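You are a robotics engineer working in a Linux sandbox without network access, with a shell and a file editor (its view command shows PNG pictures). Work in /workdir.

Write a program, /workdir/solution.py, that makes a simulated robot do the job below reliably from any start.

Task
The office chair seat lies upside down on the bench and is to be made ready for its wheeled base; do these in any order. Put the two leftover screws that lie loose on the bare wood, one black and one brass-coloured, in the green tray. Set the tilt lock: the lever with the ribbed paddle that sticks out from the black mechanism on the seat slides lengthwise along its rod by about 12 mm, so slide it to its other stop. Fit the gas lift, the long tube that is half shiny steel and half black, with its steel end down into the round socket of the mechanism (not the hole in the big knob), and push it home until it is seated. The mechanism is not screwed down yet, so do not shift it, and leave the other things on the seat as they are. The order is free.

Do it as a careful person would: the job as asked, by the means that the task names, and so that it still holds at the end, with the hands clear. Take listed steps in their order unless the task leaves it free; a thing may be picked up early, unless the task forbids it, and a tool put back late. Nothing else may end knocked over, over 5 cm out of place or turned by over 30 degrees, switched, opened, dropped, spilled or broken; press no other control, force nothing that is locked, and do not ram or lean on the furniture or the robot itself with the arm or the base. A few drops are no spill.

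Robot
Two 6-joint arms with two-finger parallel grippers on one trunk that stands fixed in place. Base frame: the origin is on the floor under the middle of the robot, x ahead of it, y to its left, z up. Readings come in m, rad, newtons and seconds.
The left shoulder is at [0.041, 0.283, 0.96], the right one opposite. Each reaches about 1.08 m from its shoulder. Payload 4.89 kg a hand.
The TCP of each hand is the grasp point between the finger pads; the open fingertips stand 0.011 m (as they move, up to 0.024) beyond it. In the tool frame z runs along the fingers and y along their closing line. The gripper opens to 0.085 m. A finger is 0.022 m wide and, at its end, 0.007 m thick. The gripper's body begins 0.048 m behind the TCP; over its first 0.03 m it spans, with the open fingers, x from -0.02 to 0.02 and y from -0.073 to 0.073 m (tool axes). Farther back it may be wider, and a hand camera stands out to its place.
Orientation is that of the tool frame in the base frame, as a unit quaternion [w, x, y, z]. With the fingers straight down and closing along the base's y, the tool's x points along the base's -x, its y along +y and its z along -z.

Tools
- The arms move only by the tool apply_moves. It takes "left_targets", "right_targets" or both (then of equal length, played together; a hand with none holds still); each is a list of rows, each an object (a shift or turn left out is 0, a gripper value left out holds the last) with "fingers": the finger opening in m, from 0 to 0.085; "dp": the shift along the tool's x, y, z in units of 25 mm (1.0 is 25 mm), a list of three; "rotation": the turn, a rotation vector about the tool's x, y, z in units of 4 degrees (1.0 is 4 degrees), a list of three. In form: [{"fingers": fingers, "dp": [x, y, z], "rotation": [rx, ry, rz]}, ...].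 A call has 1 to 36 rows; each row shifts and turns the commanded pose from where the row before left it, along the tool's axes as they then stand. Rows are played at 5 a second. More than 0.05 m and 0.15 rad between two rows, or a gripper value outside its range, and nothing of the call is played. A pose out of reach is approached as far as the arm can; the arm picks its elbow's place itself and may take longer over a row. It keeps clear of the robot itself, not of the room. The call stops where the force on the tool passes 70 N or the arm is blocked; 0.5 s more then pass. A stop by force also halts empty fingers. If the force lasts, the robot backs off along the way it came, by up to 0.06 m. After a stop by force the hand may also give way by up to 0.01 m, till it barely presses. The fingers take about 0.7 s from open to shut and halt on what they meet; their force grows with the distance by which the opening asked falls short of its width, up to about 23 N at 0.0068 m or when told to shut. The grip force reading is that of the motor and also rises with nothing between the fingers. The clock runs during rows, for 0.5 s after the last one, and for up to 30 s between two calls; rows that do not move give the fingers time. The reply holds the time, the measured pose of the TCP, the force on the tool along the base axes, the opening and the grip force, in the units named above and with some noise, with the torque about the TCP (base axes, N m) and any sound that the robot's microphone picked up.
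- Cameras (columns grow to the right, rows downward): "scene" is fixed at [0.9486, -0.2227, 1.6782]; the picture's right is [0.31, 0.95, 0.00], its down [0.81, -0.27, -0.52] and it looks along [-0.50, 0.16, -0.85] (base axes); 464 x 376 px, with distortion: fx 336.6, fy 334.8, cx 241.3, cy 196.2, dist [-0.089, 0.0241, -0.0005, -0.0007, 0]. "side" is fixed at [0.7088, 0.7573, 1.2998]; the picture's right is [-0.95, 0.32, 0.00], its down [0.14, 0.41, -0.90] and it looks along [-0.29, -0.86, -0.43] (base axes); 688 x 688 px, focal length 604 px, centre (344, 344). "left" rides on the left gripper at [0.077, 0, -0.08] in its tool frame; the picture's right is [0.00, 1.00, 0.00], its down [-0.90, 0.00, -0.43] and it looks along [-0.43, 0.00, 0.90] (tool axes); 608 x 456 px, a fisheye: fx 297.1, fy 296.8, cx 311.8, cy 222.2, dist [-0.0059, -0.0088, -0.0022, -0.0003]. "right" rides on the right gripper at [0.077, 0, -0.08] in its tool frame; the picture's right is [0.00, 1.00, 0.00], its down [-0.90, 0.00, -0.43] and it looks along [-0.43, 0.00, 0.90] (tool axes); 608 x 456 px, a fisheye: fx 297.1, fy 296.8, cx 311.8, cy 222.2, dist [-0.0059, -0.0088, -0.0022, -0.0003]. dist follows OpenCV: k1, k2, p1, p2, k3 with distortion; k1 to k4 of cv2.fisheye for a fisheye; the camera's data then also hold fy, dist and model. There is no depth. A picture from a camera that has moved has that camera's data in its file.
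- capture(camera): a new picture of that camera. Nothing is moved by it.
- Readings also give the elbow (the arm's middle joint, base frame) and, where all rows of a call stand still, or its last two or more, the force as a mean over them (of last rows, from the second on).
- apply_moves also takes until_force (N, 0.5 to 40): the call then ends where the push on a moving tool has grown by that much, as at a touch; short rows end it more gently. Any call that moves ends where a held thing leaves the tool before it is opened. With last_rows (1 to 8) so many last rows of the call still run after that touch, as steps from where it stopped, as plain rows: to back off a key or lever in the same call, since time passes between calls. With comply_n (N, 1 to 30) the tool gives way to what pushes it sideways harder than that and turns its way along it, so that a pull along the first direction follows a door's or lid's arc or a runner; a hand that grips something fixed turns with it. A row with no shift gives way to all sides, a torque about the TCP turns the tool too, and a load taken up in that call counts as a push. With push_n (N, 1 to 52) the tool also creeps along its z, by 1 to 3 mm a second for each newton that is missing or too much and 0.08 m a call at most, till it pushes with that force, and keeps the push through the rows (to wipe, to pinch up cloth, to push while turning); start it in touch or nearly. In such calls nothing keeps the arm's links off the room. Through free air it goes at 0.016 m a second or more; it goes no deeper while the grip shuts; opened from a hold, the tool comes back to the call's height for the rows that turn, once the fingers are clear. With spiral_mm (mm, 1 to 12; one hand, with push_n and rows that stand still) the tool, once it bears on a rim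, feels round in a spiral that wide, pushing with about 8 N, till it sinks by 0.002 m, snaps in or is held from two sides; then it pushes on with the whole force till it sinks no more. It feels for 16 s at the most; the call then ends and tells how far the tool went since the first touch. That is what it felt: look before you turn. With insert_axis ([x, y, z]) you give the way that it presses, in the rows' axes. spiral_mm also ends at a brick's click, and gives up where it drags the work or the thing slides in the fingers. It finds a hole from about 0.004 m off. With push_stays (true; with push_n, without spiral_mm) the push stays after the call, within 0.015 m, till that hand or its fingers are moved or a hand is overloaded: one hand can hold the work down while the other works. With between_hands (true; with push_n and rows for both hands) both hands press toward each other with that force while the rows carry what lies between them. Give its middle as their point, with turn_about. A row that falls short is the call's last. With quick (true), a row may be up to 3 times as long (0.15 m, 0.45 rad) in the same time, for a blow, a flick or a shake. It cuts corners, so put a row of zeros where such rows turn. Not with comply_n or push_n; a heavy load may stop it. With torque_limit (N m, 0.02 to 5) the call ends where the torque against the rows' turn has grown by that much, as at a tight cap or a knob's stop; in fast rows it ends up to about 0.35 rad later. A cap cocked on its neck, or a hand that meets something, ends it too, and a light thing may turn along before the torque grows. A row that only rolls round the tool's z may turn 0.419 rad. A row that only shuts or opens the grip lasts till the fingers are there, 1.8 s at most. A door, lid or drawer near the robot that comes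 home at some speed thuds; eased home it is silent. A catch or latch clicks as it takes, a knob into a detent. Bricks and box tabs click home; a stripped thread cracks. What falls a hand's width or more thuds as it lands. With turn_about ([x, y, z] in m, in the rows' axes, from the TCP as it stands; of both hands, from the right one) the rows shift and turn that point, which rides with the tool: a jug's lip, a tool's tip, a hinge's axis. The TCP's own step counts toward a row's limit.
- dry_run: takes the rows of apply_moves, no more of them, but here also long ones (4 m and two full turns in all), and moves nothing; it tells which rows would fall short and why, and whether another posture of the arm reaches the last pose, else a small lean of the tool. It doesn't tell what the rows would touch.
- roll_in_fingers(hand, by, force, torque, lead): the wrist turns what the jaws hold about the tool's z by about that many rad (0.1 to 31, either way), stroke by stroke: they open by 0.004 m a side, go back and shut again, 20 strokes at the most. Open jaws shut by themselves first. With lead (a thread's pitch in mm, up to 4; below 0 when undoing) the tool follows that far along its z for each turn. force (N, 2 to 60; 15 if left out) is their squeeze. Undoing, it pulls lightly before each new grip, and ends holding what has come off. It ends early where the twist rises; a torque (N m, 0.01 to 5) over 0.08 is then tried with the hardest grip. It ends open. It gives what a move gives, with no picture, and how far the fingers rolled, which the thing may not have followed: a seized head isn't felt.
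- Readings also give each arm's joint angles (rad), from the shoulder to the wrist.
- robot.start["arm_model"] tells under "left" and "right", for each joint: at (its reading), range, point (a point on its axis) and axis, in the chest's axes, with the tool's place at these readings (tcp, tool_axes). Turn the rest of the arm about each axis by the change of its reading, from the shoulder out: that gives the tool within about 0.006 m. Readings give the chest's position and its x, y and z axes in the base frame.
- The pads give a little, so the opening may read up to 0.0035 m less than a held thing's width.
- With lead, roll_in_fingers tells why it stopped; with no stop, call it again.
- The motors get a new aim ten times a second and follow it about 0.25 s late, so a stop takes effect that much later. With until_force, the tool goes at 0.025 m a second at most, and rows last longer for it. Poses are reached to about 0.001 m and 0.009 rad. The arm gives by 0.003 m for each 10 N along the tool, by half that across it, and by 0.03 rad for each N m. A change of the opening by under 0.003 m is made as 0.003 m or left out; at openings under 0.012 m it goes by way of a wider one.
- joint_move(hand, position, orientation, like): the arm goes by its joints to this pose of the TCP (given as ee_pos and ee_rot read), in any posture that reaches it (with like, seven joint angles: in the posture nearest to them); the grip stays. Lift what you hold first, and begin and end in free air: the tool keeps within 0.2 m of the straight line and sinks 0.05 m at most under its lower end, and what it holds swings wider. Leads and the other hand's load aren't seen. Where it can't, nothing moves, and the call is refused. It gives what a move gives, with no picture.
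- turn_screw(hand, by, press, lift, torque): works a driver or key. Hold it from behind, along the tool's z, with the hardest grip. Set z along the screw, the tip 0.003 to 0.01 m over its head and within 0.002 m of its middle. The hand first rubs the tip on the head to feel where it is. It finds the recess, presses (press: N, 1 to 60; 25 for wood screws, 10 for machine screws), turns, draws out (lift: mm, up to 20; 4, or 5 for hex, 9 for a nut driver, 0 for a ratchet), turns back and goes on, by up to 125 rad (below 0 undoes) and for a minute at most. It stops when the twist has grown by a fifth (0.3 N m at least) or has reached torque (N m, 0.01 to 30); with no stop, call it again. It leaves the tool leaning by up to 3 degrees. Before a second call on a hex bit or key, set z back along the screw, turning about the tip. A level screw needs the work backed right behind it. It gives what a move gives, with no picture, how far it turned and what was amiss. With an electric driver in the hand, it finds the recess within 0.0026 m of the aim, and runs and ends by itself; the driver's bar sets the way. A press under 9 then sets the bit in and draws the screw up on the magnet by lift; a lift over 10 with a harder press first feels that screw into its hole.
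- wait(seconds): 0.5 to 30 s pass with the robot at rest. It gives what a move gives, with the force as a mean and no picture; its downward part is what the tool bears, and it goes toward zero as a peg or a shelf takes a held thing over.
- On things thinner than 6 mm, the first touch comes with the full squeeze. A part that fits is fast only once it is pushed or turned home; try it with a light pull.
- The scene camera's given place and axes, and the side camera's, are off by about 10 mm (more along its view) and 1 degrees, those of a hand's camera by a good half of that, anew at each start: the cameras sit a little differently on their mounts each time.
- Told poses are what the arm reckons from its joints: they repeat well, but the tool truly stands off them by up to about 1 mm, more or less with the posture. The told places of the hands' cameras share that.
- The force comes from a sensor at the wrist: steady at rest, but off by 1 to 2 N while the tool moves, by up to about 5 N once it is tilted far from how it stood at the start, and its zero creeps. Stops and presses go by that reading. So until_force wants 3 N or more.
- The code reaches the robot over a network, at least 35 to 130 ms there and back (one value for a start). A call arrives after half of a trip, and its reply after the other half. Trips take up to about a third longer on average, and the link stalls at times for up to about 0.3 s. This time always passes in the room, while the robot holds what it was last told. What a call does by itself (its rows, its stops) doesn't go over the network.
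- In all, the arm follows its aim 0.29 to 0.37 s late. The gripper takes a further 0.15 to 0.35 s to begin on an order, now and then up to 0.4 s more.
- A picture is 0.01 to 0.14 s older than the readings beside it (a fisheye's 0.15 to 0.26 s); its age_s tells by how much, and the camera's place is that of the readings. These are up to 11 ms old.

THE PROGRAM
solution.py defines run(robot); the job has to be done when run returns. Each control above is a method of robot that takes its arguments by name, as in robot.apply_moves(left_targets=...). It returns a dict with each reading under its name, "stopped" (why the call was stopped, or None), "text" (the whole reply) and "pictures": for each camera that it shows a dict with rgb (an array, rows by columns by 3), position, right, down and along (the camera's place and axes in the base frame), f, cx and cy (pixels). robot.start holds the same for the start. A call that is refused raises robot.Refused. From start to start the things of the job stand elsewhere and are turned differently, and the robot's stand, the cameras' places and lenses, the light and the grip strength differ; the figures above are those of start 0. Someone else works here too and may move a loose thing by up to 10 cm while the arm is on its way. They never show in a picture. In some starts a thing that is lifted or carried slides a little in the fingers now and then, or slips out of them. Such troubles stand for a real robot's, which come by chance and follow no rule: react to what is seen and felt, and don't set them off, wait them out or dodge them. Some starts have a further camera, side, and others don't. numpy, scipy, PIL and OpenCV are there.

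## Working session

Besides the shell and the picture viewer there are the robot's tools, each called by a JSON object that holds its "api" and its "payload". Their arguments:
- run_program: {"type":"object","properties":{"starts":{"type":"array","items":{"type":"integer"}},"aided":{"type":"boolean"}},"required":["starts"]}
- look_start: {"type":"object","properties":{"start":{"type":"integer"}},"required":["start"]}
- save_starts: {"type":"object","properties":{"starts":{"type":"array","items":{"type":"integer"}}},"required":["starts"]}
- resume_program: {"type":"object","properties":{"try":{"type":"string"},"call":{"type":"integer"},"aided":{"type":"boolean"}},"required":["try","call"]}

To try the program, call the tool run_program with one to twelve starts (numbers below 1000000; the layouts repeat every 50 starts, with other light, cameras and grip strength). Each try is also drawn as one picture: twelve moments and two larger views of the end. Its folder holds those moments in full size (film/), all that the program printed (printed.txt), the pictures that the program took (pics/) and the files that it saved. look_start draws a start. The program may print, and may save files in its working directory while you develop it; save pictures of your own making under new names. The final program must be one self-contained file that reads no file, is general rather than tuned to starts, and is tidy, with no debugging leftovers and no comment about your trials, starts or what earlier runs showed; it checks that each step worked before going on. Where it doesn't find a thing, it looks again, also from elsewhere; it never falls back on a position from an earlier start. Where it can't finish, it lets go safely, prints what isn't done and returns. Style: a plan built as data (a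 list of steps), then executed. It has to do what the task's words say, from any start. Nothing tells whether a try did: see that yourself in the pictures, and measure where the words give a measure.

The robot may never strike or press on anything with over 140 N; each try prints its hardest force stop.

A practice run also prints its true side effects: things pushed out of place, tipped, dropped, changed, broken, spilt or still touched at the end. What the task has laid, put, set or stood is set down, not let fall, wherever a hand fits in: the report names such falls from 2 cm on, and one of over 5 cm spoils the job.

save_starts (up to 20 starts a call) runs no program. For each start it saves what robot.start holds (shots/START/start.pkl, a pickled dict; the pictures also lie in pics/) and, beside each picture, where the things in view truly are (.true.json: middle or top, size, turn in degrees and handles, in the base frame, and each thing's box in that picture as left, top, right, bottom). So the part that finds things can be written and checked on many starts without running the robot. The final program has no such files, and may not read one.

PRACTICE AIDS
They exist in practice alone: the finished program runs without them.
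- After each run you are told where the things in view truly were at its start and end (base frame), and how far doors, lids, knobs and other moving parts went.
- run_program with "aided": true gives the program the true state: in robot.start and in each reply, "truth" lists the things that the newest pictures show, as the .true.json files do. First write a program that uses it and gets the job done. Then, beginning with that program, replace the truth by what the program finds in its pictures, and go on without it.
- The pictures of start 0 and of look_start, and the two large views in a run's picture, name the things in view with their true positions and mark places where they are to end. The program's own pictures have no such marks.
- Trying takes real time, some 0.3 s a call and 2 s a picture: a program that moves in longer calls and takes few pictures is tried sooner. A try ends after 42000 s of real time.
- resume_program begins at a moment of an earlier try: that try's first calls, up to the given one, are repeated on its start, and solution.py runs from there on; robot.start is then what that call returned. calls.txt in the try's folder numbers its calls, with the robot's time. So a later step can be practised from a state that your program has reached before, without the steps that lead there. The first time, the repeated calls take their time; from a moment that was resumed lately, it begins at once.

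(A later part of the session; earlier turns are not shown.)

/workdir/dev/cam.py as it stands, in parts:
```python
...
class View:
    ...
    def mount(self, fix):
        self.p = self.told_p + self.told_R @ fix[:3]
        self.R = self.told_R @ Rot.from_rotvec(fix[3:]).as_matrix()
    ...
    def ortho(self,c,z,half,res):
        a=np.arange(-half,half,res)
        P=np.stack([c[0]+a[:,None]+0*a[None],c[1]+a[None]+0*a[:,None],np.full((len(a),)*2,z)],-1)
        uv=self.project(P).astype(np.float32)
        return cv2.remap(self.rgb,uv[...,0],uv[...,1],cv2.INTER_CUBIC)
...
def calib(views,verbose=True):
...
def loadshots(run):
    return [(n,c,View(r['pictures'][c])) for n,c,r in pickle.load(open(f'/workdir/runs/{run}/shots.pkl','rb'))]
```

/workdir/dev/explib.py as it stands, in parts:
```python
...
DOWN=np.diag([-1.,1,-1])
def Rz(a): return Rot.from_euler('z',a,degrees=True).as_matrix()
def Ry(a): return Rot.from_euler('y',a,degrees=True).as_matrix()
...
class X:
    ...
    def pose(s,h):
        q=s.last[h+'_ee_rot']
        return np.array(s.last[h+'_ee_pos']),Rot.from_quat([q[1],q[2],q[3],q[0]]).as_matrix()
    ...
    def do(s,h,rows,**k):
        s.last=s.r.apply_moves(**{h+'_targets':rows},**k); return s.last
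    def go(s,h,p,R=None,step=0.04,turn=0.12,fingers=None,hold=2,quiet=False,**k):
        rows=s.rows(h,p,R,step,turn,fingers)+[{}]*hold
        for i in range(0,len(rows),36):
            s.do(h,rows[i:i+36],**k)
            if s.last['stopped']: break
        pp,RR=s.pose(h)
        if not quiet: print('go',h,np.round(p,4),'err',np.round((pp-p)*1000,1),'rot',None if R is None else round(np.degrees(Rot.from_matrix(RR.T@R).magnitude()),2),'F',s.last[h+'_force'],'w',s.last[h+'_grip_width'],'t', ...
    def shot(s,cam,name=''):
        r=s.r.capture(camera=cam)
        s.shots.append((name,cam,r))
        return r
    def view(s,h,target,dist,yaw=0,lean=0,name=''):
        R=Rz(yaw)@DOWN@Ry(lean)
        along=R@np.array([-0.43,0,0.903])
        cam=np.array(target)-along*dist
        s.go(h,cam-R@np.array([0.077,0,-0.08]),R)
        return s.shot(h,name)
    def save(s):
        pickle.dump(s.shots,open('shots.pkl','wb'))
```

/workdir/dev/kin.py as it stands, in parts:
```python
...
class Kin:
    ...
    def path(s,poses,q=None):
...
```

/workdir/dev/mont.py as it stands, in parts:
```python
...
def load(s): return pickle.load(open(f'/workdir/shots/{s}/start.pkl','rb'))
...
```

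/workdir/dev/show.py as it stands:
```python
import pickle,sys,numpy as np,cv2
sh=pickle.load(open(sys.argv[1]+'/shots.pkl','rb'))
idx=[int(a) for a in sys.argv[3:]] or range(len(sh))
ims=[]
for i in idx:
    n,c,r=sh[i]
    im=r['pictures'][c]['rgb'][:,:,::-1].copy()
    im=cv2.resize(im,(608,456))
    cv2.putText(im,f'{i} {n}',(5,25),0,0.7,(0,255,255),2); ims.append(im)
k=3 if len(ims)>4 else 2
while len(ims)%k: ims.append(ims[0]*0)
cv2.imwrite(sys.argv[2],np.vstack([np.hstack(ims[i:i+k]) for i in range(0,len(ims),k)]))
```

{"api": "run_program", "payload": {"starts": [0], "aided": true}}

```text
start 0: the program ran to its end; ended at 136 s after 90 calls; force stops 0; side effects: lift swivel is still touched; picture: runs/005_start0/film.png
truly, at the start (base frame, m): extra long blackened cross-head screw middle [0.415, -0.035, 0.754], turned -90.0 degrees; green parts tray middle [0.28, -0.208, 0.762], turned -65.0 degrees; brass-coloured cross-head screw middle [0.221, 0.031, 0.764], turned 9.0 degrees; tilt housing middle [0.782, -0.053, 0.856], turned to -0.0 degrees (shut 0.0, open 14.0); cross-head screw middle [0.615, -0.265, 0.815], turned -90.0 degrees; height lever middle [0.824, -0.265, 0.87], turned to -0.0 degrees (shut 0.0, open 25.0); scrap of clear wrapping film middle [0.566, -0.225, 0.83], its own corners [[0.546, -0.188, 0.825], [0.536, -0.257, 0.825], [0.585, -0.259, 0.825], [0.594, -0.201, 0.825]], 87% lying open; cross-head screw middle [0.749, -0.274, 0.815], turned -90.0 degrees; left front armrest thread middle [0.575, 0.15, 0.79], slid to -0.0 (shut 0.0, open 0.0); cross-head screw middle [0.708, 0.14, 0.815], turned -90.0 degrees; gas lift sleeve middle [0.629, 0.266, 0.775], turned to 0.0 degrees (shut 0.0, open 360.0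); gas lift middle [0.485, 0.266, 0.775], turned 90.0 degrees; sliding end of the gas lift middle [0.68, 0.266, 0.775], slid to 0.0005 (shut 0.0, open 0.085); black screwdriver middle [0.643, -0.17, 0.838], turned -147.0 degrees; long cross-head screw middle [0.656, -0.008, 0.829], turned -37.0 degrees; cross-head screw middle [0.759, 0.063, 0.829], turned 62.0 degrees
truly, at the end (base frame, m): extra long blackened cross-head screw middle [0.415, -0.035, 0.754], turned -90.0 degrees; green parts tray middle [0.28, -0.208, 0.762], turned -65.0 degrees; brass-coloured cross-head screw middle [0.221, 0.031, 0.764], turned 9.0 degrees; tilt lock slide of the height lever middle [0.843, 0.003, 0.861], slid to 0.012 (shut 0.0, open 0.012); tilt housing middle [0.782, -0.052, 0.856], turned to -0.0 degrees (shut 0.0, open 14.0); gas lift middle [0.818, -0.05, 1.014], turned 64.0 degrees; gas lift sleeve middle [0.813, -0.05, 1.158], turned to -0.0 degrees (shut 0.0, open 360.0); height lever middle [0.825, -0.252, 0.87], turned to -0.0 degrees (shut 0.0, open 25.0); sliding end of the gas lift middle [0.811, -0.05, 1.208], slid to 0.0015 (shut 0.0, open 0.085); tilt tension knob middle [0.74, -0.046, 0.911], turned to 360.0 degrees (shut 0.0, open 1080.0); cross-head screw middle [0.749, -0.274, 0.815], turned -90.0 degrees; washer middle [0.833, -0.121, 0.826], turned -90.0 degrees; right rear armrest thread middle [0.877, -0.27, 0.79], slid to -0.0 (shut 0.0, open 0.0); tilt mechanism middle [0.811, -0.052, 0.847], turned -93.0 degrees; front right plate thread middle [0.695, -0.131, 0.79], slid to -0.0 (shut 0.0, open 0.0); cross-head screw middle [0.615, -0.265, 0.815], turned -90.0 degrees
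truly, parts that move: tilt housing turns from 0 (shut) to 14 (open) degrees: -0 at the start, -0 to -0 on the way, -0 at the end; height lever turns from 0 (shut) to 25 (open) degrees: -0 at the start, -0 to -0 on the way, -0 at the end; left front armrest thread slides from 0 (shut) to 0 (open) mm: -0 at the start, -0 to -0 on the way, -0 at the end; gas lift sleeve turns from 0 (shut) to 360 (open) degrees: 0 at the start, 0 to 0 on the way, -0 at the end; sliding end of the gas lift slides from 0 (shut) to 85 (open) mm: 0.5 at the start, 0.3 to 1.5 on the way, 1.5 at the end; left rear armrest thread slides from 0 (shut) to 0 (open) mm: -0 at the start, -0 to -0 on the way, -0 at the end; tilt tension knob turns from 0 (shut) to 1080 (open) degrees: 360 at the start, 360 to 360 on the way, 360 at the end; front right plate thread slides from 0 (shut) to 0 (open) mm: -0 at the start, -0 to -0 on the way, -0 at the end
, 0.29, -0.59] []
20 [-2.2  0.9 -8.6] [ 2.09  4.   19.8 ] [-0.02, 0.25, -0.65] []
21 [-2.5  0.8 -9.2] [ 2.27  4.05 22.44] [-0.1, 0.18, -0.73] []
22 [ -2.4   0.7 -11.5] [ 1.9   4.02 22.62] [-0.09, 0.18, -0.73] []
23 [ -2.6   1.4 -12.8] [ 1.73  4.24 22.51] [-0.16, 0.15, -0.71] []
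24 [ -2.3   0.9 -15.3] [ 1.71  4.06 22.51] [-0.11, 0.14, -0.68] []
25 [ -2.6   0.7 -16.5] [ 2.15  4.03 22.28] [-0.08, 0.13, -0.68] []
26 [ -2.    0.7 -19. ] [ 1.88  4.11 22.15] [-0.1, 0.19, -0.73] []
27 [ -2.5   0.3 -21.2] [ 2.42  4.12 22.66] [-0.08, 0.15, -0.73] []
28 [ -2.5   1.  -23.6] [ 1.97  4.26 22.67] [-0.09, 0.19, -0.74] []
29 [ -1.9   0.6 -24.8] [ 1.92  4.01 22.81] [-0.04, 0.22, -0.67] []
30 [ -2.4   0.6 -27.5] [ 1.78  3.94 22.63] [-0.08, 0.16, -0.69] []
31 [ -1.8   0.3 -29.5] [ 2.12  3.64 22.6 ] [-0.06, 0.17, -0.67] []
32 [ -2.2   0.6 -32. ] [ 1.87  3.43 22.45] [-0.07, 0.17, -0.67] []
33 [ -2.3   1.  -34. ] [ 1.56  3.49 22.35] [-0.08, 0.14, -0.62] []
34 [ -2.8   0.7 -36. ] [ 1.66  3.6  22.42] [-0.07, 0.15, -0.65] []
35 [ -2.2   0.5 -38.4] [ 1.65  3.27 22.18] [-0.09, 0.15, -0.65] []
36 [ -2.5   1.1 -40.4] [ 1.38  3.75 22.32] [-0.09, 0.17, -0.66] []
37 [ -1.9   0.7 -42. ] [ 1.49  3.57 22.5 ] [-0.07, 0.19, -0.62] []
38 [ -2.4   0.3 -43.7] [ 1.53  3.54 22.59] [-0.08, 0.2, -0.66] []
39 [ -2.5   1.  -45.4] [ 1.34  3.7  22.11] [-0.08, 0.23, -0.69] []
go right [ 0.788  -0.2317  0.9802] err [ 1.3  0.2 -1.1] rot 0.36 F [-0.1, -0.1, 0.2] w 0.0402 t 92.1 None []
go right [ 0.8169 -0.2339  0.872 ] err [ 0.3 -0.4 -0.2] rot 0.32 F [-0.2, 0.0, -0.1] w 0.0402 t 94.5 None []
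0 -0.2 -2.3 [1.14, 3.95, 20.6] []
1 0.0 -4.6 [1.17, 3.94, 20.48] []
2 0.3 -7.1 [1.14, 3.94, 20.55] []
3 1.2 -6.4 [1.13, 3.9, 20.58] []
4 3.6 -3.1 [1.18, 3.91, 20.48] []
5 4.6 -3.1 [1.19, 3.91, 20.45] []
6 5.7 -3.0 [1.19, 3.94, 20.41] []
7 7.0 -3.1 [1.17, 3.89, 20.39] []
8 7.9 -3.0 [1.19, 3.89, 20.39] []
9 8.2 -3.2 [1.2, 3.9, 20.37] []
10 11.3 0.8 [1.18, 3.86, 20.37] ['heard: click']
11 11.6 1.0 [1.19, 3.88, 20.43] []
12 11.8 -2.1 [1.22, 3.89, 20.27] []
13 11.8 -5.3 [1.2, 3.88, 20.15] []
14 11.8 -7.9 [1.25, 3.82, 20.08] []
15 11.9 -10.6 [1.22, 3.82, 20.14] []
16 11.9 -13.2 [1.23, 3.82, 20.03] []
17 11.9 -15.6 [1.24, 3.82, 19.95] []
18 12.0 -15.8 [1.28, 3.86, 19.91] []
19 12.1 -18.5 [1.21, 3.93, 19.96] []
20 12.2 -20.7 [1.28, 3.95, 19.88] []
21 13.0 -21.7 [1.28, 4.19, 19.72] []
22 13.6 -22.6 [1.26, 4.41, 19.62] []
go right [ 0.788  -0.2317  0.9802] err [-0.3  0.6 -0.2] rot 0.15 F [0.2, 0.1, -0.5] w 0.0402 t 135.7 None []
```

```bash
cd /workdir; head -32 runs/005_start0/printed.txt | cut -c1-140; python3 dev/show.py runs/005_start0 v/a.png 0 2 3 4 5 7
```

```text
go left [0.565 0.266 0.895] err [ 0.   0.  -0.1] rot 0.04 F [-1.0, -0.9, -0.5] w 0.085 t 2.3 None []
go left [0.565 0.266 0.775] err [0.1 0.4 0.2] rot 0.04 F [-0.6, -1.0, -0.9] w 0.085 t 4.6 None []
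go left [0.565 0.266 0.775] err [0.  0.4 0.3] rot 0.04 F [-0.6, -1.1, -0.7] w 0.085 t 6.0 None []
0.0503
go left [0.565 0.266 0.895] err [-0.3  0.7 -0.5] rot 0.43 F [-0.9, -1.2, -10.0] w 0.0503 t 10.8 None []
go left [0.565 0.266 1.155] err [ 1.2  1.5 -0.2] rot 0.41 F [4.0, 4.6, -9.3] w 0.0503 t 15.3 None []
go left [0.8208 0.068  1.1527] err [-0.7  0.   0.7] rot 0.1 F [3.9, 4.5, -9.1] w 0.0503 t 18.7 None []
go left [ 0.8208 -0.052   1.1227] err [-0.1 -0.6  0.2] rot 0.07 F [4.3, 3.9, -9.0] w 0.0503 t 21.2 None []
go left [ 0.8208 -0.052   1.1227] err [-0.1 -0.5  0.3] rot 0.07 F [4.4, 4.1, -9.3] w 0.0503 t 22.5 None []
go right [ 0.7139 -0.1423  1.0463] err [-0.5  0.8  0.4] rot 0.16 F [-0.1, -0.7, 0.2] w 0.085 t 25.3 None []
go right [ 0.8337 -0.1919  1.0463] err [ 0.5 -0.2  0.1] rot 0.17 F [-0.2, -0.3, 0.2] w 0.085 t 28.3 None []
[4.2, 3.79, -9.11]
0 [ 0.3  0.5 18.3] [ 4.45  3.61 -9.6 ] [-0.13, 0.18, -0.71] []
1 [ 0.1  0.5 16.2] [ 4.51  3.52 -9.19] [-0.12, 0.23, -0.71] []
2 [ 0.3  0.4 14.2] [ 4.92  3.67 -8.83] [-0.09, 0.27, -0.7] []
3 [ 0.   0.2 12.1] [ 4.15  4.13 -8.72] [-0.11, 0.25, -0.73] []
4 [ 0.5  0.  10. ] [ 4.02  3.93 -8.99] [-0.12, 0.21, -0.69] []
5 [0.1 0.1 8.1] [ 4.23  3.93 -8.98] [-0.1, 0.23, -0.67] []
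6 [0.1 0.3 6. ] [ 4.06  4.1  -9.02] [-0.12, 0.22, -0.72] []
7 [ 0.5 -0.1  3.7] [ 4.06  4.17 -8.82] [-0.09, 0.21, -0.66] []
8 [0.3 0.1 2.1] [ 4.07  3.69 -8.89] [-0.09, 0.22, -0.66] []
9 [ 0.  -0.1  0.1] [ 4.38  3.71 -9.  ] [-0.13, 0.22, -0.72] []
10 [ 0.6 -0.4 -2. ] [ 4.45  3.82 -8.94] [-0.07, 0.25, -0.65] []
11 [ 0.3 -0.2 -3.8] [ 4.21  3.9  -8.99] [-0.11, 0.22, -0.68] []
12 [ 0.   0.8 -5.8] [ 4.42  3.85 -9.02] [-0.12, 0.2, -0.7] []
13 [ 0.8  0.5 -7.9] [ 3.87  4.04 -8.41] [-0.12, 0.18, -0.67] []
14 [-0.1  1.1 -7.8] [ 4.07  3.77 -3.32] [-0.16, 0.08, -0.71] []
15 [-0.5  1.2 -7.9] [3.66 3.79 3.03] [-0.13, 0.15, -0.72] []
16 [-0.9  0.9 -7.8] [3.29 3.88 7.57] [-0.09, 0.16, -0.64] []
17 [-1.   1.  -7.9] [3.02 3.99 9.62] [-0.1, 0.21, -0.71] []
18 [-1.5  1.  -8.4] [ 2.76  4.09 12.68] [-0.05, 0.23, -0.66] []
19 [-1.8  1.  -8.6] [ 2.45  4.   16.45] [0.02, 0.29, -0.59] []
```

View /workdir/v/a.png

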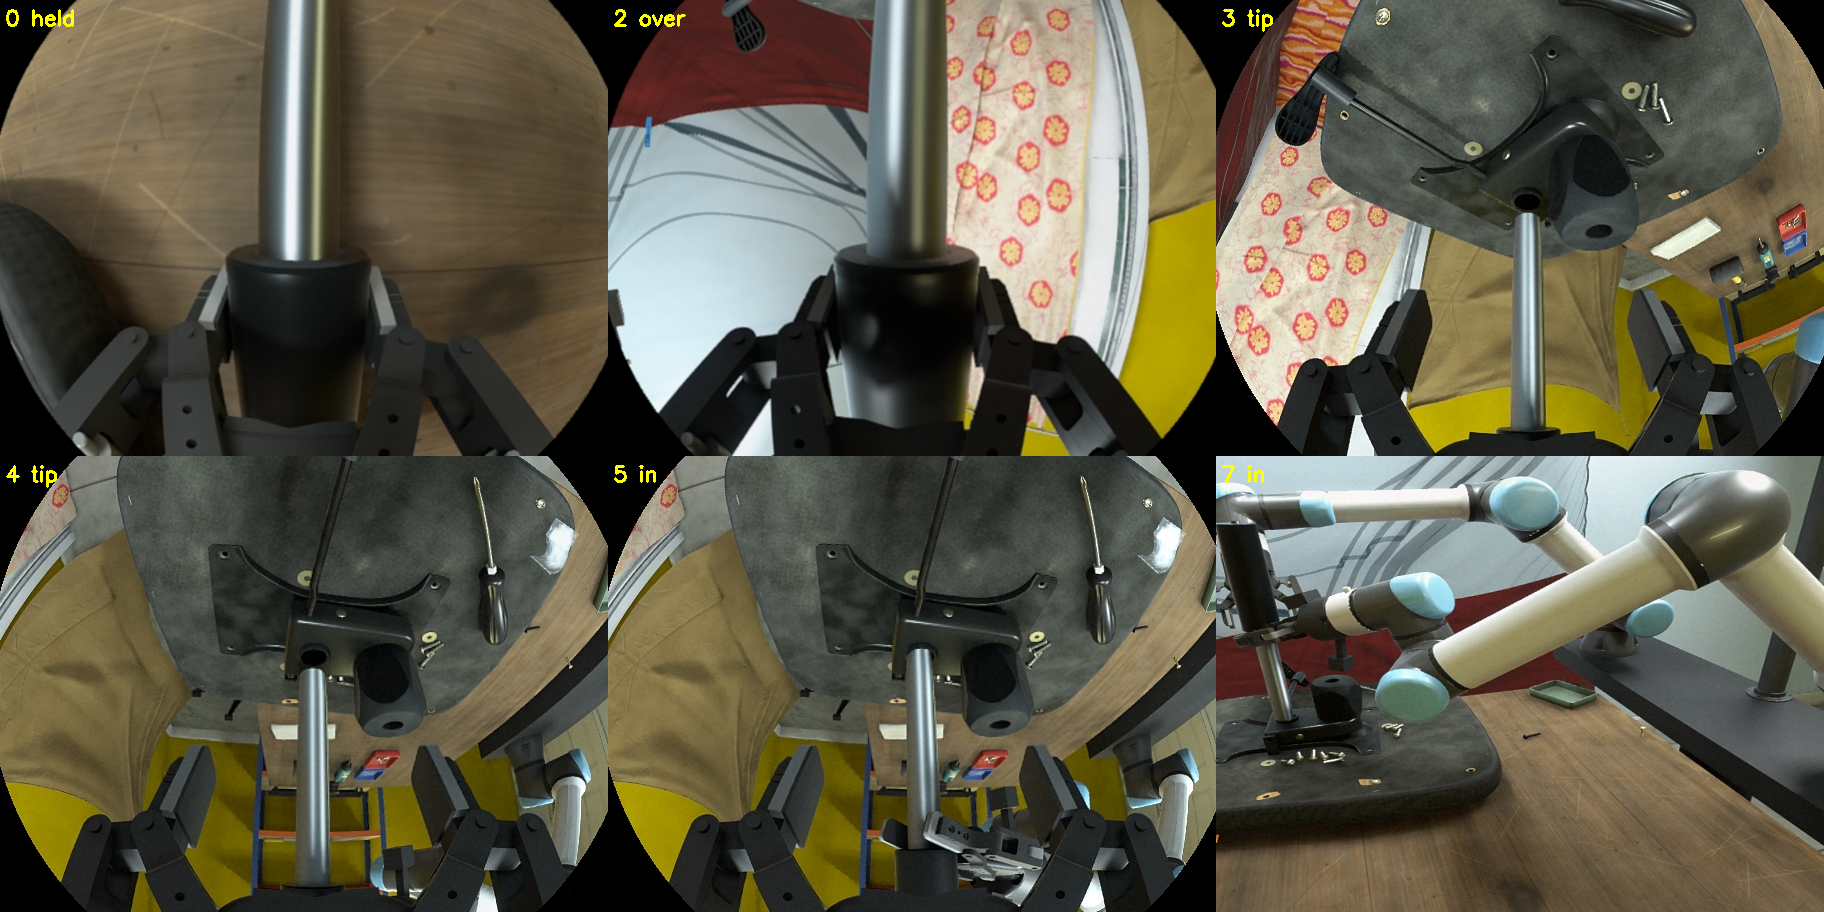

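```bash
cd /workdir
cat runs/005_start0/calls.txt | sed -n 10,40p | tr '\n' ';'; cd dev; python3 - <<'E'
from cam import *
sh=pickle.load(open('/workdir/runs/005_start0/shots.pkl','rb'))
for n,c,r in sh[2:8]:
    print(n,c,[{k:v for k,v in t.items() if k in('name','centre','now','tilt','axis','foot_top_z')} for t in r['truth'] if 'gas' in t['name'] or 'swivel' in t['name']])
S=loadshots('003_start0');V=[v for n,c,v in S]
x=calib(V[1:8])
for v in V[1:8]: v.mount(x)
ims=[]
for z in (0.877,0.86,0.85,0.84):
    o=V[3].ortho([0.821,-0.0526],z,0.025,0.000125)
    o=(255*np.clip(o/110.,0,1)**0.7).astype(np.uint8)
    cv2.circle(o,(200,200),int(0.013/0.000125),(255,0,0),1)
    ims.append(o)
cv2.imwrite('../v/a.png',np.hstack(ims)[:,:,::-1])
E
```

```text
10 21.2 s apply_moves;11 22.5 s apply_moves;12 22.6 s capture;13 25.3 s apply_moves;14 25.3 s capture;15 28.3 s apply_moves;16 28.3 s capture;17 29.8 s apply_moves;18 31.3 s apply_moves;19 32.8 s apply_moves;20 34.3 s apply_moves;21 35.9 s apply_moves;22 37.4 s apply_moves;23 38.9 s apply_moves;24 40.4 s apply_moves;25 41.9 s apply_moves;26 43.4 s apply_moves;27 44.9 s apply_moves;28 46.4 s apply_moves;29 47.9 s apply_moves;30 49.4 s apply_moves;31 50.9 s apply_moves;32 52.5 s apply_moves;33 54.0 s apply_moves;34 55.5 s apply_moves;35 57.0 s apply_moves;36 58.5 s apply_moves;37 60.0 s apply_moves;38 61.5 s apply_moves;39 63.0 s apply_moves;40 64.5 s apply_moves;over left [{'name': 'gas lift sleeve', 'centre': [0.821, -0.052, 1.188], 'axis': [0.0, 0.0, 1.0], 'now': 0.0}, {'name': 'gas lift', 'centre': [0.821, -0.053, 1.043], 'tilt': 0, 'foot_top_z': [0.898, 1.188]}, {'name': 'sliding end of the gas lift', 'centre': [0.821, -0.052, 1.238], 'axis': [0.0, 0.0, -1.0], 'now': 0.0004}]
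tip right [{'name': 'gas lift sleeve', 'centre': [0.821, -0.051, 1.188], 'axis': [0.0, 0.0, 1.0], 'now': 0.0}, {'name': 'gas lift', 'centre': [0.821, -0.052, 1.043], 'tilt': 0, 'foot_top_z': [0.898, 1.188]}, {'name': 'sliding end of the gas lift', 'centre': [0.821, -0.051, 1.238], 'axis': [0.0, 0.0, -1.0], 'now': 0.0004}]
tip right [{'name': 'gas lift sleeve', 'centre': [0.821, -0.051, 1.188], 'axis': [0.0, 0.0, 1.0], 'now': 0.0}, {'name': 'gas lift', 'centre': [0.821, -0.052, 1.043], 'tilt': 0, 'foot_top_z': [0.898, 1.188]}, {'name': 'sliding end of the gas lift', 'centre': [0.821, -0.051, 1.238], 'axis': [0.0, 0.0, -1.0], 'now': 0.0004}]
in right [{'name': 'gas lift', 'centre': [0.818, -0.05, 1.015], 'tilt': 2, 'foot_top_z': [0.869, 1.16]}, {'name': 'gas lift sleeve', 'centre': [0.813, -0.049, 1.158], 'axis': [-0.03, 0.01, 1.0], 'now': 0.0}, {'name': 'sliding end of the gas lift', 'centre': [0.812, -0.048, 1.208], 'axis': [0.03, -0.01, -1.0], 'now': 0.0014}]
in left [{'name': 'gas lift', 'centre': [0.818, -0.05, 1.015], 'tilt': 2, 'foot_top_z': [0.869, 1.16]}, {'name': 'gas lift sleeve', 'centre': [0.813, -0.049, 1.158], 'axis': [-0.03, 0.01, 1.0], 'now': 0.0}, {'name': 'sliding end of the gas lift', 'centre': [0.812, -0.048, 1.208], 'axis': [0.03, -0.01, -1.0], 'now': 0.0014}]
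in side [{'name': 'gas lift', 'centre': [0.818, -0.05, 1.015], 'tilt': 2, 'foot_top_z': [0.869, 1.16]}, {'name': 'gas lift sleeve', 'centre': [0.813, -0.049, 1.158], 'axis': [-0.03, 0.01, 1.0], 'now': 0.0}, {'name': 'sliding end of the gas lift', 'centre': [0.812, -0.048, 1.208], 'axis': [0.03, -0.01, -1.0], 'now': 0.0014}]
fix mm [-1.26 -3.54 -2.21] deg [-0.21  0.23 -0.06] n 1521 rms 0.36 sd [0.13 0.18 0.25] [0.01 0.01 0.01] [72, 119, 111, 88, 9, 82, 101, 91, 70, 11, 72, 29, 58, 14, 290, 27, 244, 26, 7]
```

View /workdir/v/a.png

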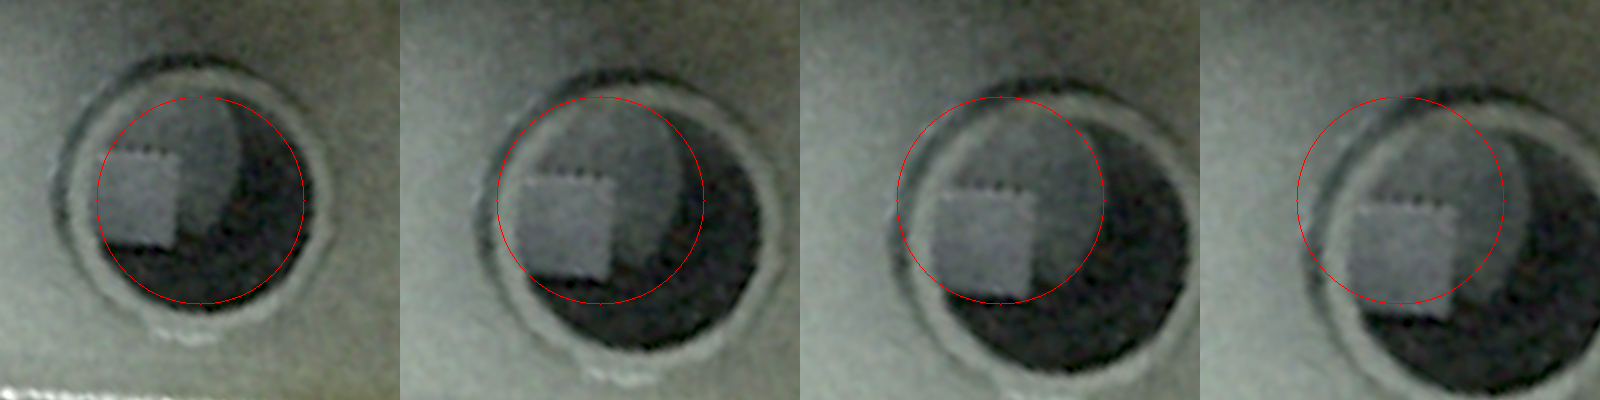

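```bash
cd /workdir; (cd dev; python3 - <<'E'
from kin import *
np.set_printoptions(precision=2,suppress=True,linewidth=150)
K=Kin(st,'right')
for dx,dy in [(0,0),(0.1,0.05),(0.1,-0.05)]:
    for lean in (90,75,60,45,30):
        out=[]
        for yaw in (0,20,40,60):
            R=Rz(yaw)@Ry(-lean)@DOWN
            P=np.array([0.821+dx,-0.053+dy,1.28])
            Q=K.path([(P-[0.15,0.15,0],R),(P,R)])
            out.append(None if Q is None else round(Q[-1][2],2))
        print(dx,dy,lean,out)
E
)
cat dev/explib.py > solution.py; cat >> solution.py <<'E'
def snd(x): return [l for l in x.last['text'].split('\n') if not l.startswith(('left','right','time','chest'))]
def tr(r): return [(t['name'][:12],t['centre'],t.get('now')) for t in r['truth'] if 'gas' in t['name']]
def run(robot):
    x=X(robot)
    S=np.array([0.821,-0.0526,0.877])
    R=Rz(30)@Ry(-85)@DOWN
    d=R[:,2]*[1,1,0]
    x.go('right',[0.72,-0.28,1.15],Rz(60)@Ry(-40)@DOWN)
    x.go('right',S+[0,0,0.42]-d*0.15,R,fingers=0)
    x.shot('right','top')
    x.go('right',S+[0,0,0.42]-d*0.008,R)
    x.shot('right','top');x.shot('side','top')
    x.go('right',S+[0,0,0.36]-d*0.008,R,step=0.004,until_force=5)
    print(x.last['right_force'],x.last['left_force'])
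    for i in range(22):
        x.do('right',[{'dp':list(R.T@[0,0,-0.002/0.025])},{},{},{}])
        F=np.array(x.last['right_mean force'])
        print(i,np.round((x.pose('right')[0]-S)*1000,1),F,x.last['left_mean force'][2],snd(x))
        if i%4==0: print(tr(x.shot('right','p')))
        if F[2]>62: break
    print(tr(x.shot('side','in')))
    x.save()
E
```

```text
0 0 90 [np.float64(1.27), np.float64(1.38), np.float64(1.35), np.float64(1.17)]
0 0 75 [np.float64(1.24), np.float64(1.34), np.float64(1.33), np.float64(1.2)]
0 0 60 [np.float64(1.11), np.float64(1.21), np.float64(1.19), np.float64(1.07)]
0 0 45 [np.float64(0.87), np.float64(0.96), np.float64(0.94), np.float64(0.8)]
0 0 30 [np.float64(0.42), np.float64(0.53), np.float64(0.5), np.float64(0.25)]
0.1 0.05 90 [np.float64(0.71), np.float64(0.89), np.float64(0.85), np.float64(0.53)]
0.1 0.05 75 [np.float64(0.69), np.float64(0.86), np.float64(0.83), np.float64(0.62)]
0.1 0.05 60 [np.float64(0.48), np.float64(0.66), np.float64(0.64), np.float64(0.39)]
0.1 0.05 45 [None, None, None, None]
0.1 0.05 30 [None, None, None, None]
0.1 -0.05 90 [np.float64(1.0), np.float64(1.1), np.float64(1.0), np.float64(0.7)]
0.1 -0.05 75 [np.float64(0.97), np.float64(1.06), np.float64(1.0), np.float64(0.8)]
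0.1 -0.05 60 [np.float64(0.82), np.float64(0.9), np.float64(0.84), np.float64(0.62)]
0.1 -0.05 45 [np.float64(0.45), np.float64(0.56), np.float64(0.47), None]
0.1 -0.05 30 [None, None, None, None]
```

{"api": "resume_program", "payload": {"try": "005_start0", "call": 31, "aided": true}}

```text
start 0: the program ran to its end; ended at 88 s after 31 calls; force stops 0; side effects: lift piston is still touched; lift swivel is still touched; picture: runs/006_start0/film.png
truly, at the start (base frame, m): extra long blackened cross-head screw middle [0.415, -0.035, 0.754], turned -90.0 degrees; green parts tray middle [0.28, -0.208, 0.762], turned -65.0 degrees; brass-coloured cross-head screw middle [0.221, 0.031, 0.764], turned 9.0 degrees; tilt housing middle [0.782, -0.053, 0.856], turned to -0.0 degrees (shut 0.0, open 14.0); cross-head screw middle [0.615, -0.265, 0.815], turned -90.0 degrees; height lever middle [0.824, -0.265, 0.87], turned to -0.0 degrees (shut 0.0, open 25.0); scrap of clear wrapping film middle [0.566, -0.225, 0.83], its own corners [[0.546, -0.188, 0.825], [0.536, -0.257, 0.825], [0.585, -0.259, 0.825], [0.594, -0.201, 0.825]], 87% lying open; cross-head screw middle [0.749, -0.274, 0.815], turned -90.0 degrees; left front armrest thread middle [0.575, 0.15, 0.79], slid to -0.0 (shut 0.0, open 0.0); cross-head screw middle [0.708, 0.14, 0.815], turned -90.0 degrees; gas lift sleeve middle [0.629, 0.266, 0.775], turned to 0.0 degrees (shut 0.0, open 360.0); gas lift middle [0.485, 0.266, 0.775], turned 90.0 degrees; sliding end of the gas lift middle [0.68, 0.266, 0.775], slid to 0.0005 (shut 0.0, open 0.085); black screwdriver middle [0.643, -0.17, 0.838], turned -147.0 degrees; long cross-head screw middle [0.656, -0.008, 0.829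], turned -37.0 degrees; cross-head screw middle [0.759, 0.063, 0.829], turned 62.0 degrees
truly, at the end (base frame, m): extra long blackened cross-head screw middle [0.415, -0.035, 0.754], turned -90.0 degrees; green parts tray middle [0.28, -0.208, 0.762], turned -65.0 degrees; brass-coloured cross-head screw middle [0.221, 0.031, 0.764], turned 9.0 degrees; tilt housing middle [0.782, -0.053, 0.856], turned to -0.0 degrees (shut 0.0, open 14.0); sliding end of the gas lift middle [0.815, -0.051, 1.207], slid to 0.0022 (shut 0.0, open 0.085); gas lift sleeve middle [0.816, -0.052, 1.157], turned to -0.0 degrees (shut 0.0, open 360.0); gas lift middle [0.819, -0.052, 1.015], turned 64.0 degrees; tilt tension knob middle [0.74, -0.047, 0.911], turned to 360.0 degrees (shut 0.0, open 1080.0); tilt mechanism middle [0.811, -0.053, 0.847], turned -94.0 degrees; cross-head screw middle [0.807, 0.029, 0.829], turned -17.0 degrees; washer middle [0.833, -0.121, 0.826], turned -90.0 degrees; extra long cross-head screw middle [0.787, 0.033, 0.829], turned -18.0 degrees; short cross-head screw middle [0.823, 0.043, 0.83], turned 15.0 degrees; washer middle [0.849, 0.033, 0.826], turned -90.0 degrees; cross-head screw middle [0.773, 0.04, 0.829], turned -11.0 degrees; cross-head screw middle [0.754, 0.042, 0.829], turned 18.0 degrees
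truly, parts that move: tilt housing turns from 0 (shut) to 14 (open) degrees: -0 at the start, -0 to -0 on the way, -0 at the end; height lever turns from 0 (shut) to 25 (open) degrees: -0 at the start, -0 to -0 on the way, -0 at the end; left front armrest thread slides from 0 (shut) to 0 (open) mm: -0 at the start, -0 to -0 on the way, -0 at the end; gas lift sleeve turns from 0 (shut) to 360 (open) degrees: 0 at the start, 0 to 0 on the way, -0 at the end; sliding end of the gas lift slides from 0 (shut) to 85 (open) mm: 0.5 at the start, 0.3 to 2.2 on the way, 2.2 at the end; tilt tension knob turns from 0 (shut) to 1080 (open) degrees: 360 at the start, 360 to 360 on the way, 360 at the end
go right [ 0.72 -0.28  1.15] err [ 0.2 -0.6 -0.6] rot 0.38 F [0.6, -0.9, 0.0] w 0.085 t 53.2 None []
go right [ 0.6916 -0.1273  1.297 ] err [0.1 0.3 0.2] rot 0.24 F [-0.4, -0.9, -0.7] w 0.0 t 56.0 None []
go right [ 0.8141 -0.0566  1.297 ] err [-0.1  0.5 -0.2] rot 0.39 F [-1.1, -1.5, -0.2] w 0.0 t 57.9 None []
go right [ 0.8141 -0.0566  1.237 ] err [ 0.2 -0.2 34.8] rot 0.25 F [-1.3, -0.6, 1.1] w 0.0 t 60.4 stopped in row 9 (right hand): the force on the tool changed by as much as was asked; the commanded pose now lies on the row's line, as far along as the tool got []
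[-1.3, -0.6, 1.1] [4.5, 3.6, -5.2]
0 [ -6.9  -4.3 394.8] [-0.82 -0.75  4.73] -8.48 []
[('sliding end ', [0.82, -0.051, 1.209], 0.0004), ('gas lift sle', [0.82, -0.051, 1.159], -0.0), ('gas lift', [0.821, -0.052, 1.015], None)]
1 [ -7.4  -4.5 394.7] [-0.18 -0.51  8.49] -10.32 []
2 [ -7.9  -4.  394.6] [ 0.51 -1.03 12.18] -11.33 []
3 [ -8.2  -4.  394.6] [ 0.54 -0.98 15.48] -11.84 []
4 [ -8.6  -3.9 394.5] [ 0.77 -1.32 18.84] -12.29 []
[('sliding end ', [0.819, -0.051, 1.209], 0.0005), ('gas lift sle', [0.819, -0.051, 1.159], -0.0), ('gas lift', [0.821, -0.051, 1.015], None)]
5 [ -8.7  -4.1 394.4] [ 0.53 -1.06 22.51] -12.62 []
6 [ -9.1  -4.2 394.2] [ 0.77 -0.84 26.32] -13.29 []
7 [ -9.7  -4.4 394. ] [ 1.53 -0.48 29.49] -13.51 []
8 [ -9.5  -4.  393.9] [ 1.28 -0.66 31.45] -13.44 []
[('sliding end ', [0.818, -0.051, 1.209], 0.0008), ('gas lift sle', [0.819, -0.051, 1.159], -0.0), ('gas lift', [0.82, -0.052, 1.015], None)]
9 [-10.1  -4.1 393.7] [ 1.71 -0.69 34.97] -13.94 []
10 [-10.8  -3.9 393.3] [ 1.91 -0.94 38.57] -14.48 []
11 [-10.9  -4.1 393.1] [ 1.63 -0.87 42.3 ] -14.85 []
12 [-11.6  -4.4 392.8] [ 1.9  -0.6  45.91] -15.38 []
[('sliding end ', [0.816, -0.051, 1.208], 0.0015), ('gas lift sle', [0.817, -0.051, 1.158], -0.0), ('gas lift', [0.82, -0.052, 1.015], None)]
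13 [-11.8  -4.7 392.5] [ 1.55 -0.09 49.19] -15.67 []
14 [-12.   -4.4 392.3] [ 1.43 -0.33 53.13] -16.03 []
15 [-12.7  -4.7 392.2] [1.800e+00 1.000e-02 5.554e+01] -16.44 []
16 [-13.1  -4.5 392. ] [ 1.83 -0.14 59.07] -16.96 []
[('sliding end ', [0.815, -0.051, 1.208], 0.002), ('gas lift sle', [0.816, -0.052, 1.157], -0.0), ('gas lift', [0.819, -0.052, 1.015], None)]
17 [-13.4  -4.7 391.7] [ 1.7  -0.16 62.62] -17.37 []
[('sliding end ', [0.815, -0.051, 1.207], 0.0022), ('gas lift sle', [0.816, -0.052, 1.157], -0.0), ('gas lift', [0.819, -0.052, 1.015], None)]
```

```bash
cd /workdir
cat dev/explib.py > solution.py; cat >> solution.py <<'E'
def snd(x): return [l for l in x.last['text'].split('\n') if not l.startswith(('left','right','time','chest'))]
def tr(r): return [(t['name'][:12],t['centre'],t.get('now')) for t in r['truth'] if 'gas' in t['name']]
def run(robot):
    x=X(robot)
    S=np.array([0.821,-0.0526,0.877])
    x.go('right',S+[-0.02,-0.1,0.13],DOWN,fingers=0)
    x.go('right',S+[0,0,0.04],DOWN)
    x.go('right',S+[0,0,0.04],DOWN)
    x.go('right',S+[0,0,-0.02],DOWN,step=0.003,until_force=6)
    print('probe tcp',x.pose('right')[0]-S,x.last['right_force'])
    x.shot('right','probe')
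    x.go('right',S+[0,0,0.06],DOWN)
    x.go('right',S+[-0.05,-0.2,0.15],DOWN,fingers=0.085)
    g=np.array([0.565,0.266,0.775])
    G=Ry(20)@DOWN
    x.go('left',g+[0,0,0.12],G)
    x.go('left',g,G,step=0.02)
    x.do('left',[{'fingers':0}]+[{}]*4)
    p0,R0=x.pose('left')
    tip=R0.T@(np.array([0.339,0.266,0.775])-p0)
    x.go('left',g+[0,0,0.12],G,step=0.02)
    U=Rz(-35)@Ry(-90)@G
    x.go('left',g+[0,0,0.38],U,step=0.03,turn=0.1)
    x.go('left',S-U@tip+[0,0.12,0.05],U,step=0.03)
    x.go('left',S-U@tip+[0,0,0.02],U,step=0.02)
    x.view('right',S+[0,0,0.01],0.2,95,-40,'tip')
    x.go('left',S-U@tip+[0,0,-0.03],U,step=0.003,until_force=4)
    print(np.round((x.pose('left')[0]+U@tip-S)*1000,1))
    print(tr(x.shot('right','touch')))
    x.do('left',[{}]*8,push_n=18,spiral_mm=5,insert_axis=list(U.T@[0,0,-1.]))
    print(x.last['stopped'],snd(x),np.round((x.pose('left')[0]+U@tip-S)*1000,1),x.last['left_force'])
    print(tr(x.shot('right','spiral')))
    x.save()
E
```

```text
(no output)
```

{"api": "run_program", "payload": {"starts": [0], "aided": true}}

```text
start 0: the program ran to its end; ended at 60 s after 20 calls; force stops 0; side effects: lift swivel is still touched; picture: runs/007_start0/film.png
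truly, at the start (base frame, m): extra long blackened cross-head screw middle [0.415, -0.035, 0.754], turned -90.0 degrees; green parts tray middle [0.28, -0.208, 0.762], turned -65.0 degrees; brass-coloured cross-head screw middle [0.221, 0.031, 0.764], turned 9.0 degrees; tilt housing middle [0.782, -0.053, 0.856], turned to -0.0 degrees (shut 0.0, open 14.0); cross-head screw middle [0.615, -0.265, 0.815], turned -90.0 degrees; height lever middle [0.824, -0.265, 0.87], turned to -0.0 degrees (shut 0.0, open 25.0); scrap of clear wrapping film middle [0.566, -0.225, 0.83], its own corners [[0.546, -0.188, 0.825], [0.536, -0.257, 0.825], [0.585, -0.259, 0.825], [0.594, -0.201, 0.825]], 87% lying open; cross-head screw middle [0.749, -0.274, 0.815], turned -90.0 degrees; left front armrest thread middle [0.575, 0.15, 0.79], slid to -0.0 (shut 0.0, open 0.0); cross-head screw middle [0.708, 0.14, 0.815], turned -90.0 degrees; gas lift sleeve middle [0.629, 0.266, 0.775], turned to 0.0 degrees (shut 0.0, open 360.0); gas lift middle [0.485, 0.266, 0.775], turned 90.0 degrees; sliding end of the gas lift middle [0.68, 0.266, 0.775], slid to 0.0005 (shut 0.0, open 0.085); black screwdriver middle [0.643, -0.17, 0.838], turned -147.0 degrees; long cross-head screw middle [0.656, -0.008, 0.829], turned -37.0 degrees; cross-head screw middle [0.759, 0.063, 0.829], turned 62.0 degrees
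truly, at the end (base frame, m): extra long blackened cross-head screw middle [0.415, -0.035, 0.754], turned -90.0 degrees; green parts tray middle [0.28, -0.208, 0.762], turned -65.0 degrees; brass-coloured cross-head screw middle [0.221, 0.031, 0.764], turned 9.0 degrees; tilt housing middle [0.782, -0.053, 0.856], turned to -0.0 degrees (shut 0.0, open 14.0); gas lift sleeve middle [0.82, -0.06, 1.136], turned to 0.0 degrees (shut 0.0, open 360.0); gas lift middle [0.82, -0.057, 0.992], turned 65.0 degrees; sliding end of the gas lift middle [0.82, -0.061, 1.186], slid to 0.0005 (shut 0.0, open 0.085); tilt tension knob middle [0.74, -0.047, 0.911], turned to 360.0 degrees (shut 0.0, open 1080.0); washer middle [0.833, -0.121, 0.826], turned -90.0 degrees; tilt mechanism middle [0.811, -0.053, 0.847], turned -94.0 degrees; height lever middle [0.824, -0.265, 0.87], turned to -0.0 degrees (shut 0.0, open 25.0); chair seat middle [0.77, -0.06, 0.787], turned -90.0 degrees; rear right plate thread middle [0.916, -0.147, 0.79], slid to -0.0 (shut 0.0, open 0.0); cross-head screw middle [0.807, 0.029, 0.829], turned -17.0 degrees; washer middle [0.849, 0.033, 0.826], turned -90.0 degrees; extra long cross-head screw middle [0.787, 0.033, 0.829], turned -18.0 degrees
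truly, parts that move: tilt housing turns from 0 (shut) to 14 (open) degrees: -0 at the start, -0 to -0 on the way, -0 at the end; height lever turns from 0 (shut) to 25 (open) degrees: -0 at the start, -0 to -0 on the way, -0 at the end; left front armrest thread slides from 0 (shut) to 0 (open) mm: -0 at the start, -0 to -0 on the way, -0 at the end; gas lift sleeve turns from 0 (shut) to 360 (open) degrees: 0 at the start, 0 to 0 on the way, 0 at the end; sliding end of the gas lift slides from 0 (shut) to 85 (open) mm: 0.5 at the start, 0.4 to 0.5 on the way, 0.5 at the end; tilt tension knob turns from 0 (shut) to 1080 (open) degrees: 360 at the start, 360 to 360 on the way, 360 at the end; rear right plate thread slides from 0 (shut) to 0 (open) mm: -0 at the start, -0 to -0 on the way, -0 at the end
go right [ 0.801  -0.1526  1.007 ] err [-0.3  0.1 -0.3] rot 0.26 F [0.0, -0.3, 0.0] w 0.0 t 2.7 None []
go right [ 0.821  -0.0526  0.917 ] err [-0.2  0.3  1. ] rot 0.28 F [0.4, 0.0, -0.1] w 0.0 t 4.6 None []
go right [ 0.821  -0.0526  0.917 ] err [0.1 0.3 0.1] rot 0.28 F [0.0, 0.0, -0.1] w 0.0 t 6.0 None []
go right [ 0.821  -0.0526  0.857 ] err [-0.4 -0.5 10.2] rot 0.62 F [1.3, 0.2, 1.7] w 0.0 t 10.6 stopped in row 20 (right hand): the force on the tool changed by as much as was asked; the commanded pose now lies on the row's line, as far along as the tool got []
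probe tcp [-0.0004 -0.0005 -0.0098] [1.3, 0.2, 1.7]
go right [ 0.821  -0.0526  0.937 ] err [-0.4 -0.2 -0.3] rot 0.36 F [-0.3, 0.1, -0.3] w 0.0 t 12.1 None []
go right [ 0.771  -0.2526  1.027 ] err [ 0.5 -0.1 -0.2] rot 0.16 F [0.5, 0.5, -0.5] w 0.085 t 14.4 None []
go left [0.565 0.266 0.895] err [-0.3  0.5 -0.3] rot 0.12 F [-0.3, -1.3, -0.3] w 0.085 t 16.7 None []
go left [0.565 0.266 0.775] err [ 0.4 -0.5  0.2] rot 0.12 F [-0.7, -0.8, -0.3] w 0.085 t 19.0 None []
go left [0.565 0.266 0.895] err [-0.4  0.5 -0.3] rot 0.41 F [-1.2, -0.9, -10.8] w 0.0503 t 23.6 None []
go left [0.565 0.266 1.155] err [ 0.9 -0.4 -0.4] rot 0.29 F [4.5, 4.0, -9.4] w 0.0503 t 28.2 None []
go left [0.8206 0.0675 1.1534] err [ 0.1  0.1 -0.5] rot 0.34 F [4.0, 4.0, -9.4] w 0.0503 t 31.5 None []
go left [ 0.8206 -0.0525  1.1234] err [-0.3 -0.4  0.4] rot 0.18 F [4.1, 4.2, -9.2] w 0.0503 t 34.0 None []
go right [ 0.8272 -0.1239  0.9583] err [0.2 0.1 0.5] rot 0.14 F [0.2, -0.7, 0.7] w 0.085 t 38.1 None []
go left [ 0.8206 -0.0525  1.0734] err [-0.6 -0.6  0.3] rot 0.18 F [3.9, 4.0, -8.7] w 0.0503 t 42.8 None []
[ -0.6  -0.6 -29.7]
[('gas lift sle', [0.82, -0.053, 1.138], 0.0), ('gas lift', [0.82, -0.054, 0.993], None), ('sliding end ', [0.82, -0.053, 1.188], 0.0004)]
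None ['the left tool went since the first touch: [0.0003, -0.0053, 0.0003]'] [ -1.6  -5.7 -31. ] [5.9, 6.3, -1.1]
[('gas lift sle', [0.82, -0.06, 1.136], 0.0), ('gas lift', [0.82, -0.057, 0.992], None), ('sliding end ', [0.82, -0.061, 1.186], 0.0005)]
```

```bash
cd /workdir
tail -8 runs/007_start0/calls.txt
cat dev/explib.py > solution.py; cat >> solution.py <<'E'
def snd(x): return [l for l in x.last['text'].split('\n') if not l.startswith(('left','right','time','chest'))]
def tr(r): return [(t['name'][:12],t['centre'],t.get('now')) for t in r['truth'] if 'gas' in t['name']]
def run(robot):
    x=X(robot)
    x.do('left',[{}]*3)
    S=np.array([0.821,-0.0526,0.877])
    p0,U=x.pose('left')
    def step(h,dz):
        R=x.pose(h)[1]
        x.do(h,[{'dp':list(R.T@[0,0,dz/0.025])},{},{},{}])
        F=np.array(x.last[h+'_mean force'])
        print(h,np.round((x.pose(h)[0]-p0)*1000,1),F.round(1),x.last['left_mean force'][2],snd(x))
        return F[2]
    for i in range(12):
        if step('left',-0.0015)>17: break
    print(tr(x.shot('right','p')))
    for i in range(10):
        if step('left',0.002)<-15: break
    print(tr(x.shot('right','p')))
    for i in range(12):
        if step('left',-0.002)>-2: break
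    R=Rz(30)@Ry(-85)@DOWN
    d=R[:,2]*[1,1,0]
    x.go('right',[0.72,-0.28,1.15],Rz(60)@Ry(-40)@DOWN,quiet=True)
    x.go('right',S+[0,0,0.40]-d*0.15,R,fingers=0,quiet=True)
    x.go('right',S+[0,0,0.40]-d*0.008,R,quiet=True)
    x.go('right',S+[0,0,0.34]-d*0.008,R,step=0.004,until_force=5,quiet=True)
    for i in range(22):
        if step('right',-0.004)>55: break
    print(tr(x.shot('right','p')))
    x.go('right',S+[0,0,0.42]-d*0.008,R)
    print(tr(x.shot('right','p')))
    for i in range(10):
        if step('left',0.002)<-18: break
    print(tr(x.shot('side','in')))
    x.save()
E
```

```text
13 31.5 s apply_moves
14 34.0 s apply_moves
15 38.1 s apply_moves
16 38.1 s capture
17 42.8 s apply_moves
18 42.8 s capture
19 60.3 s apply_moves
20 60.4 s capture
```

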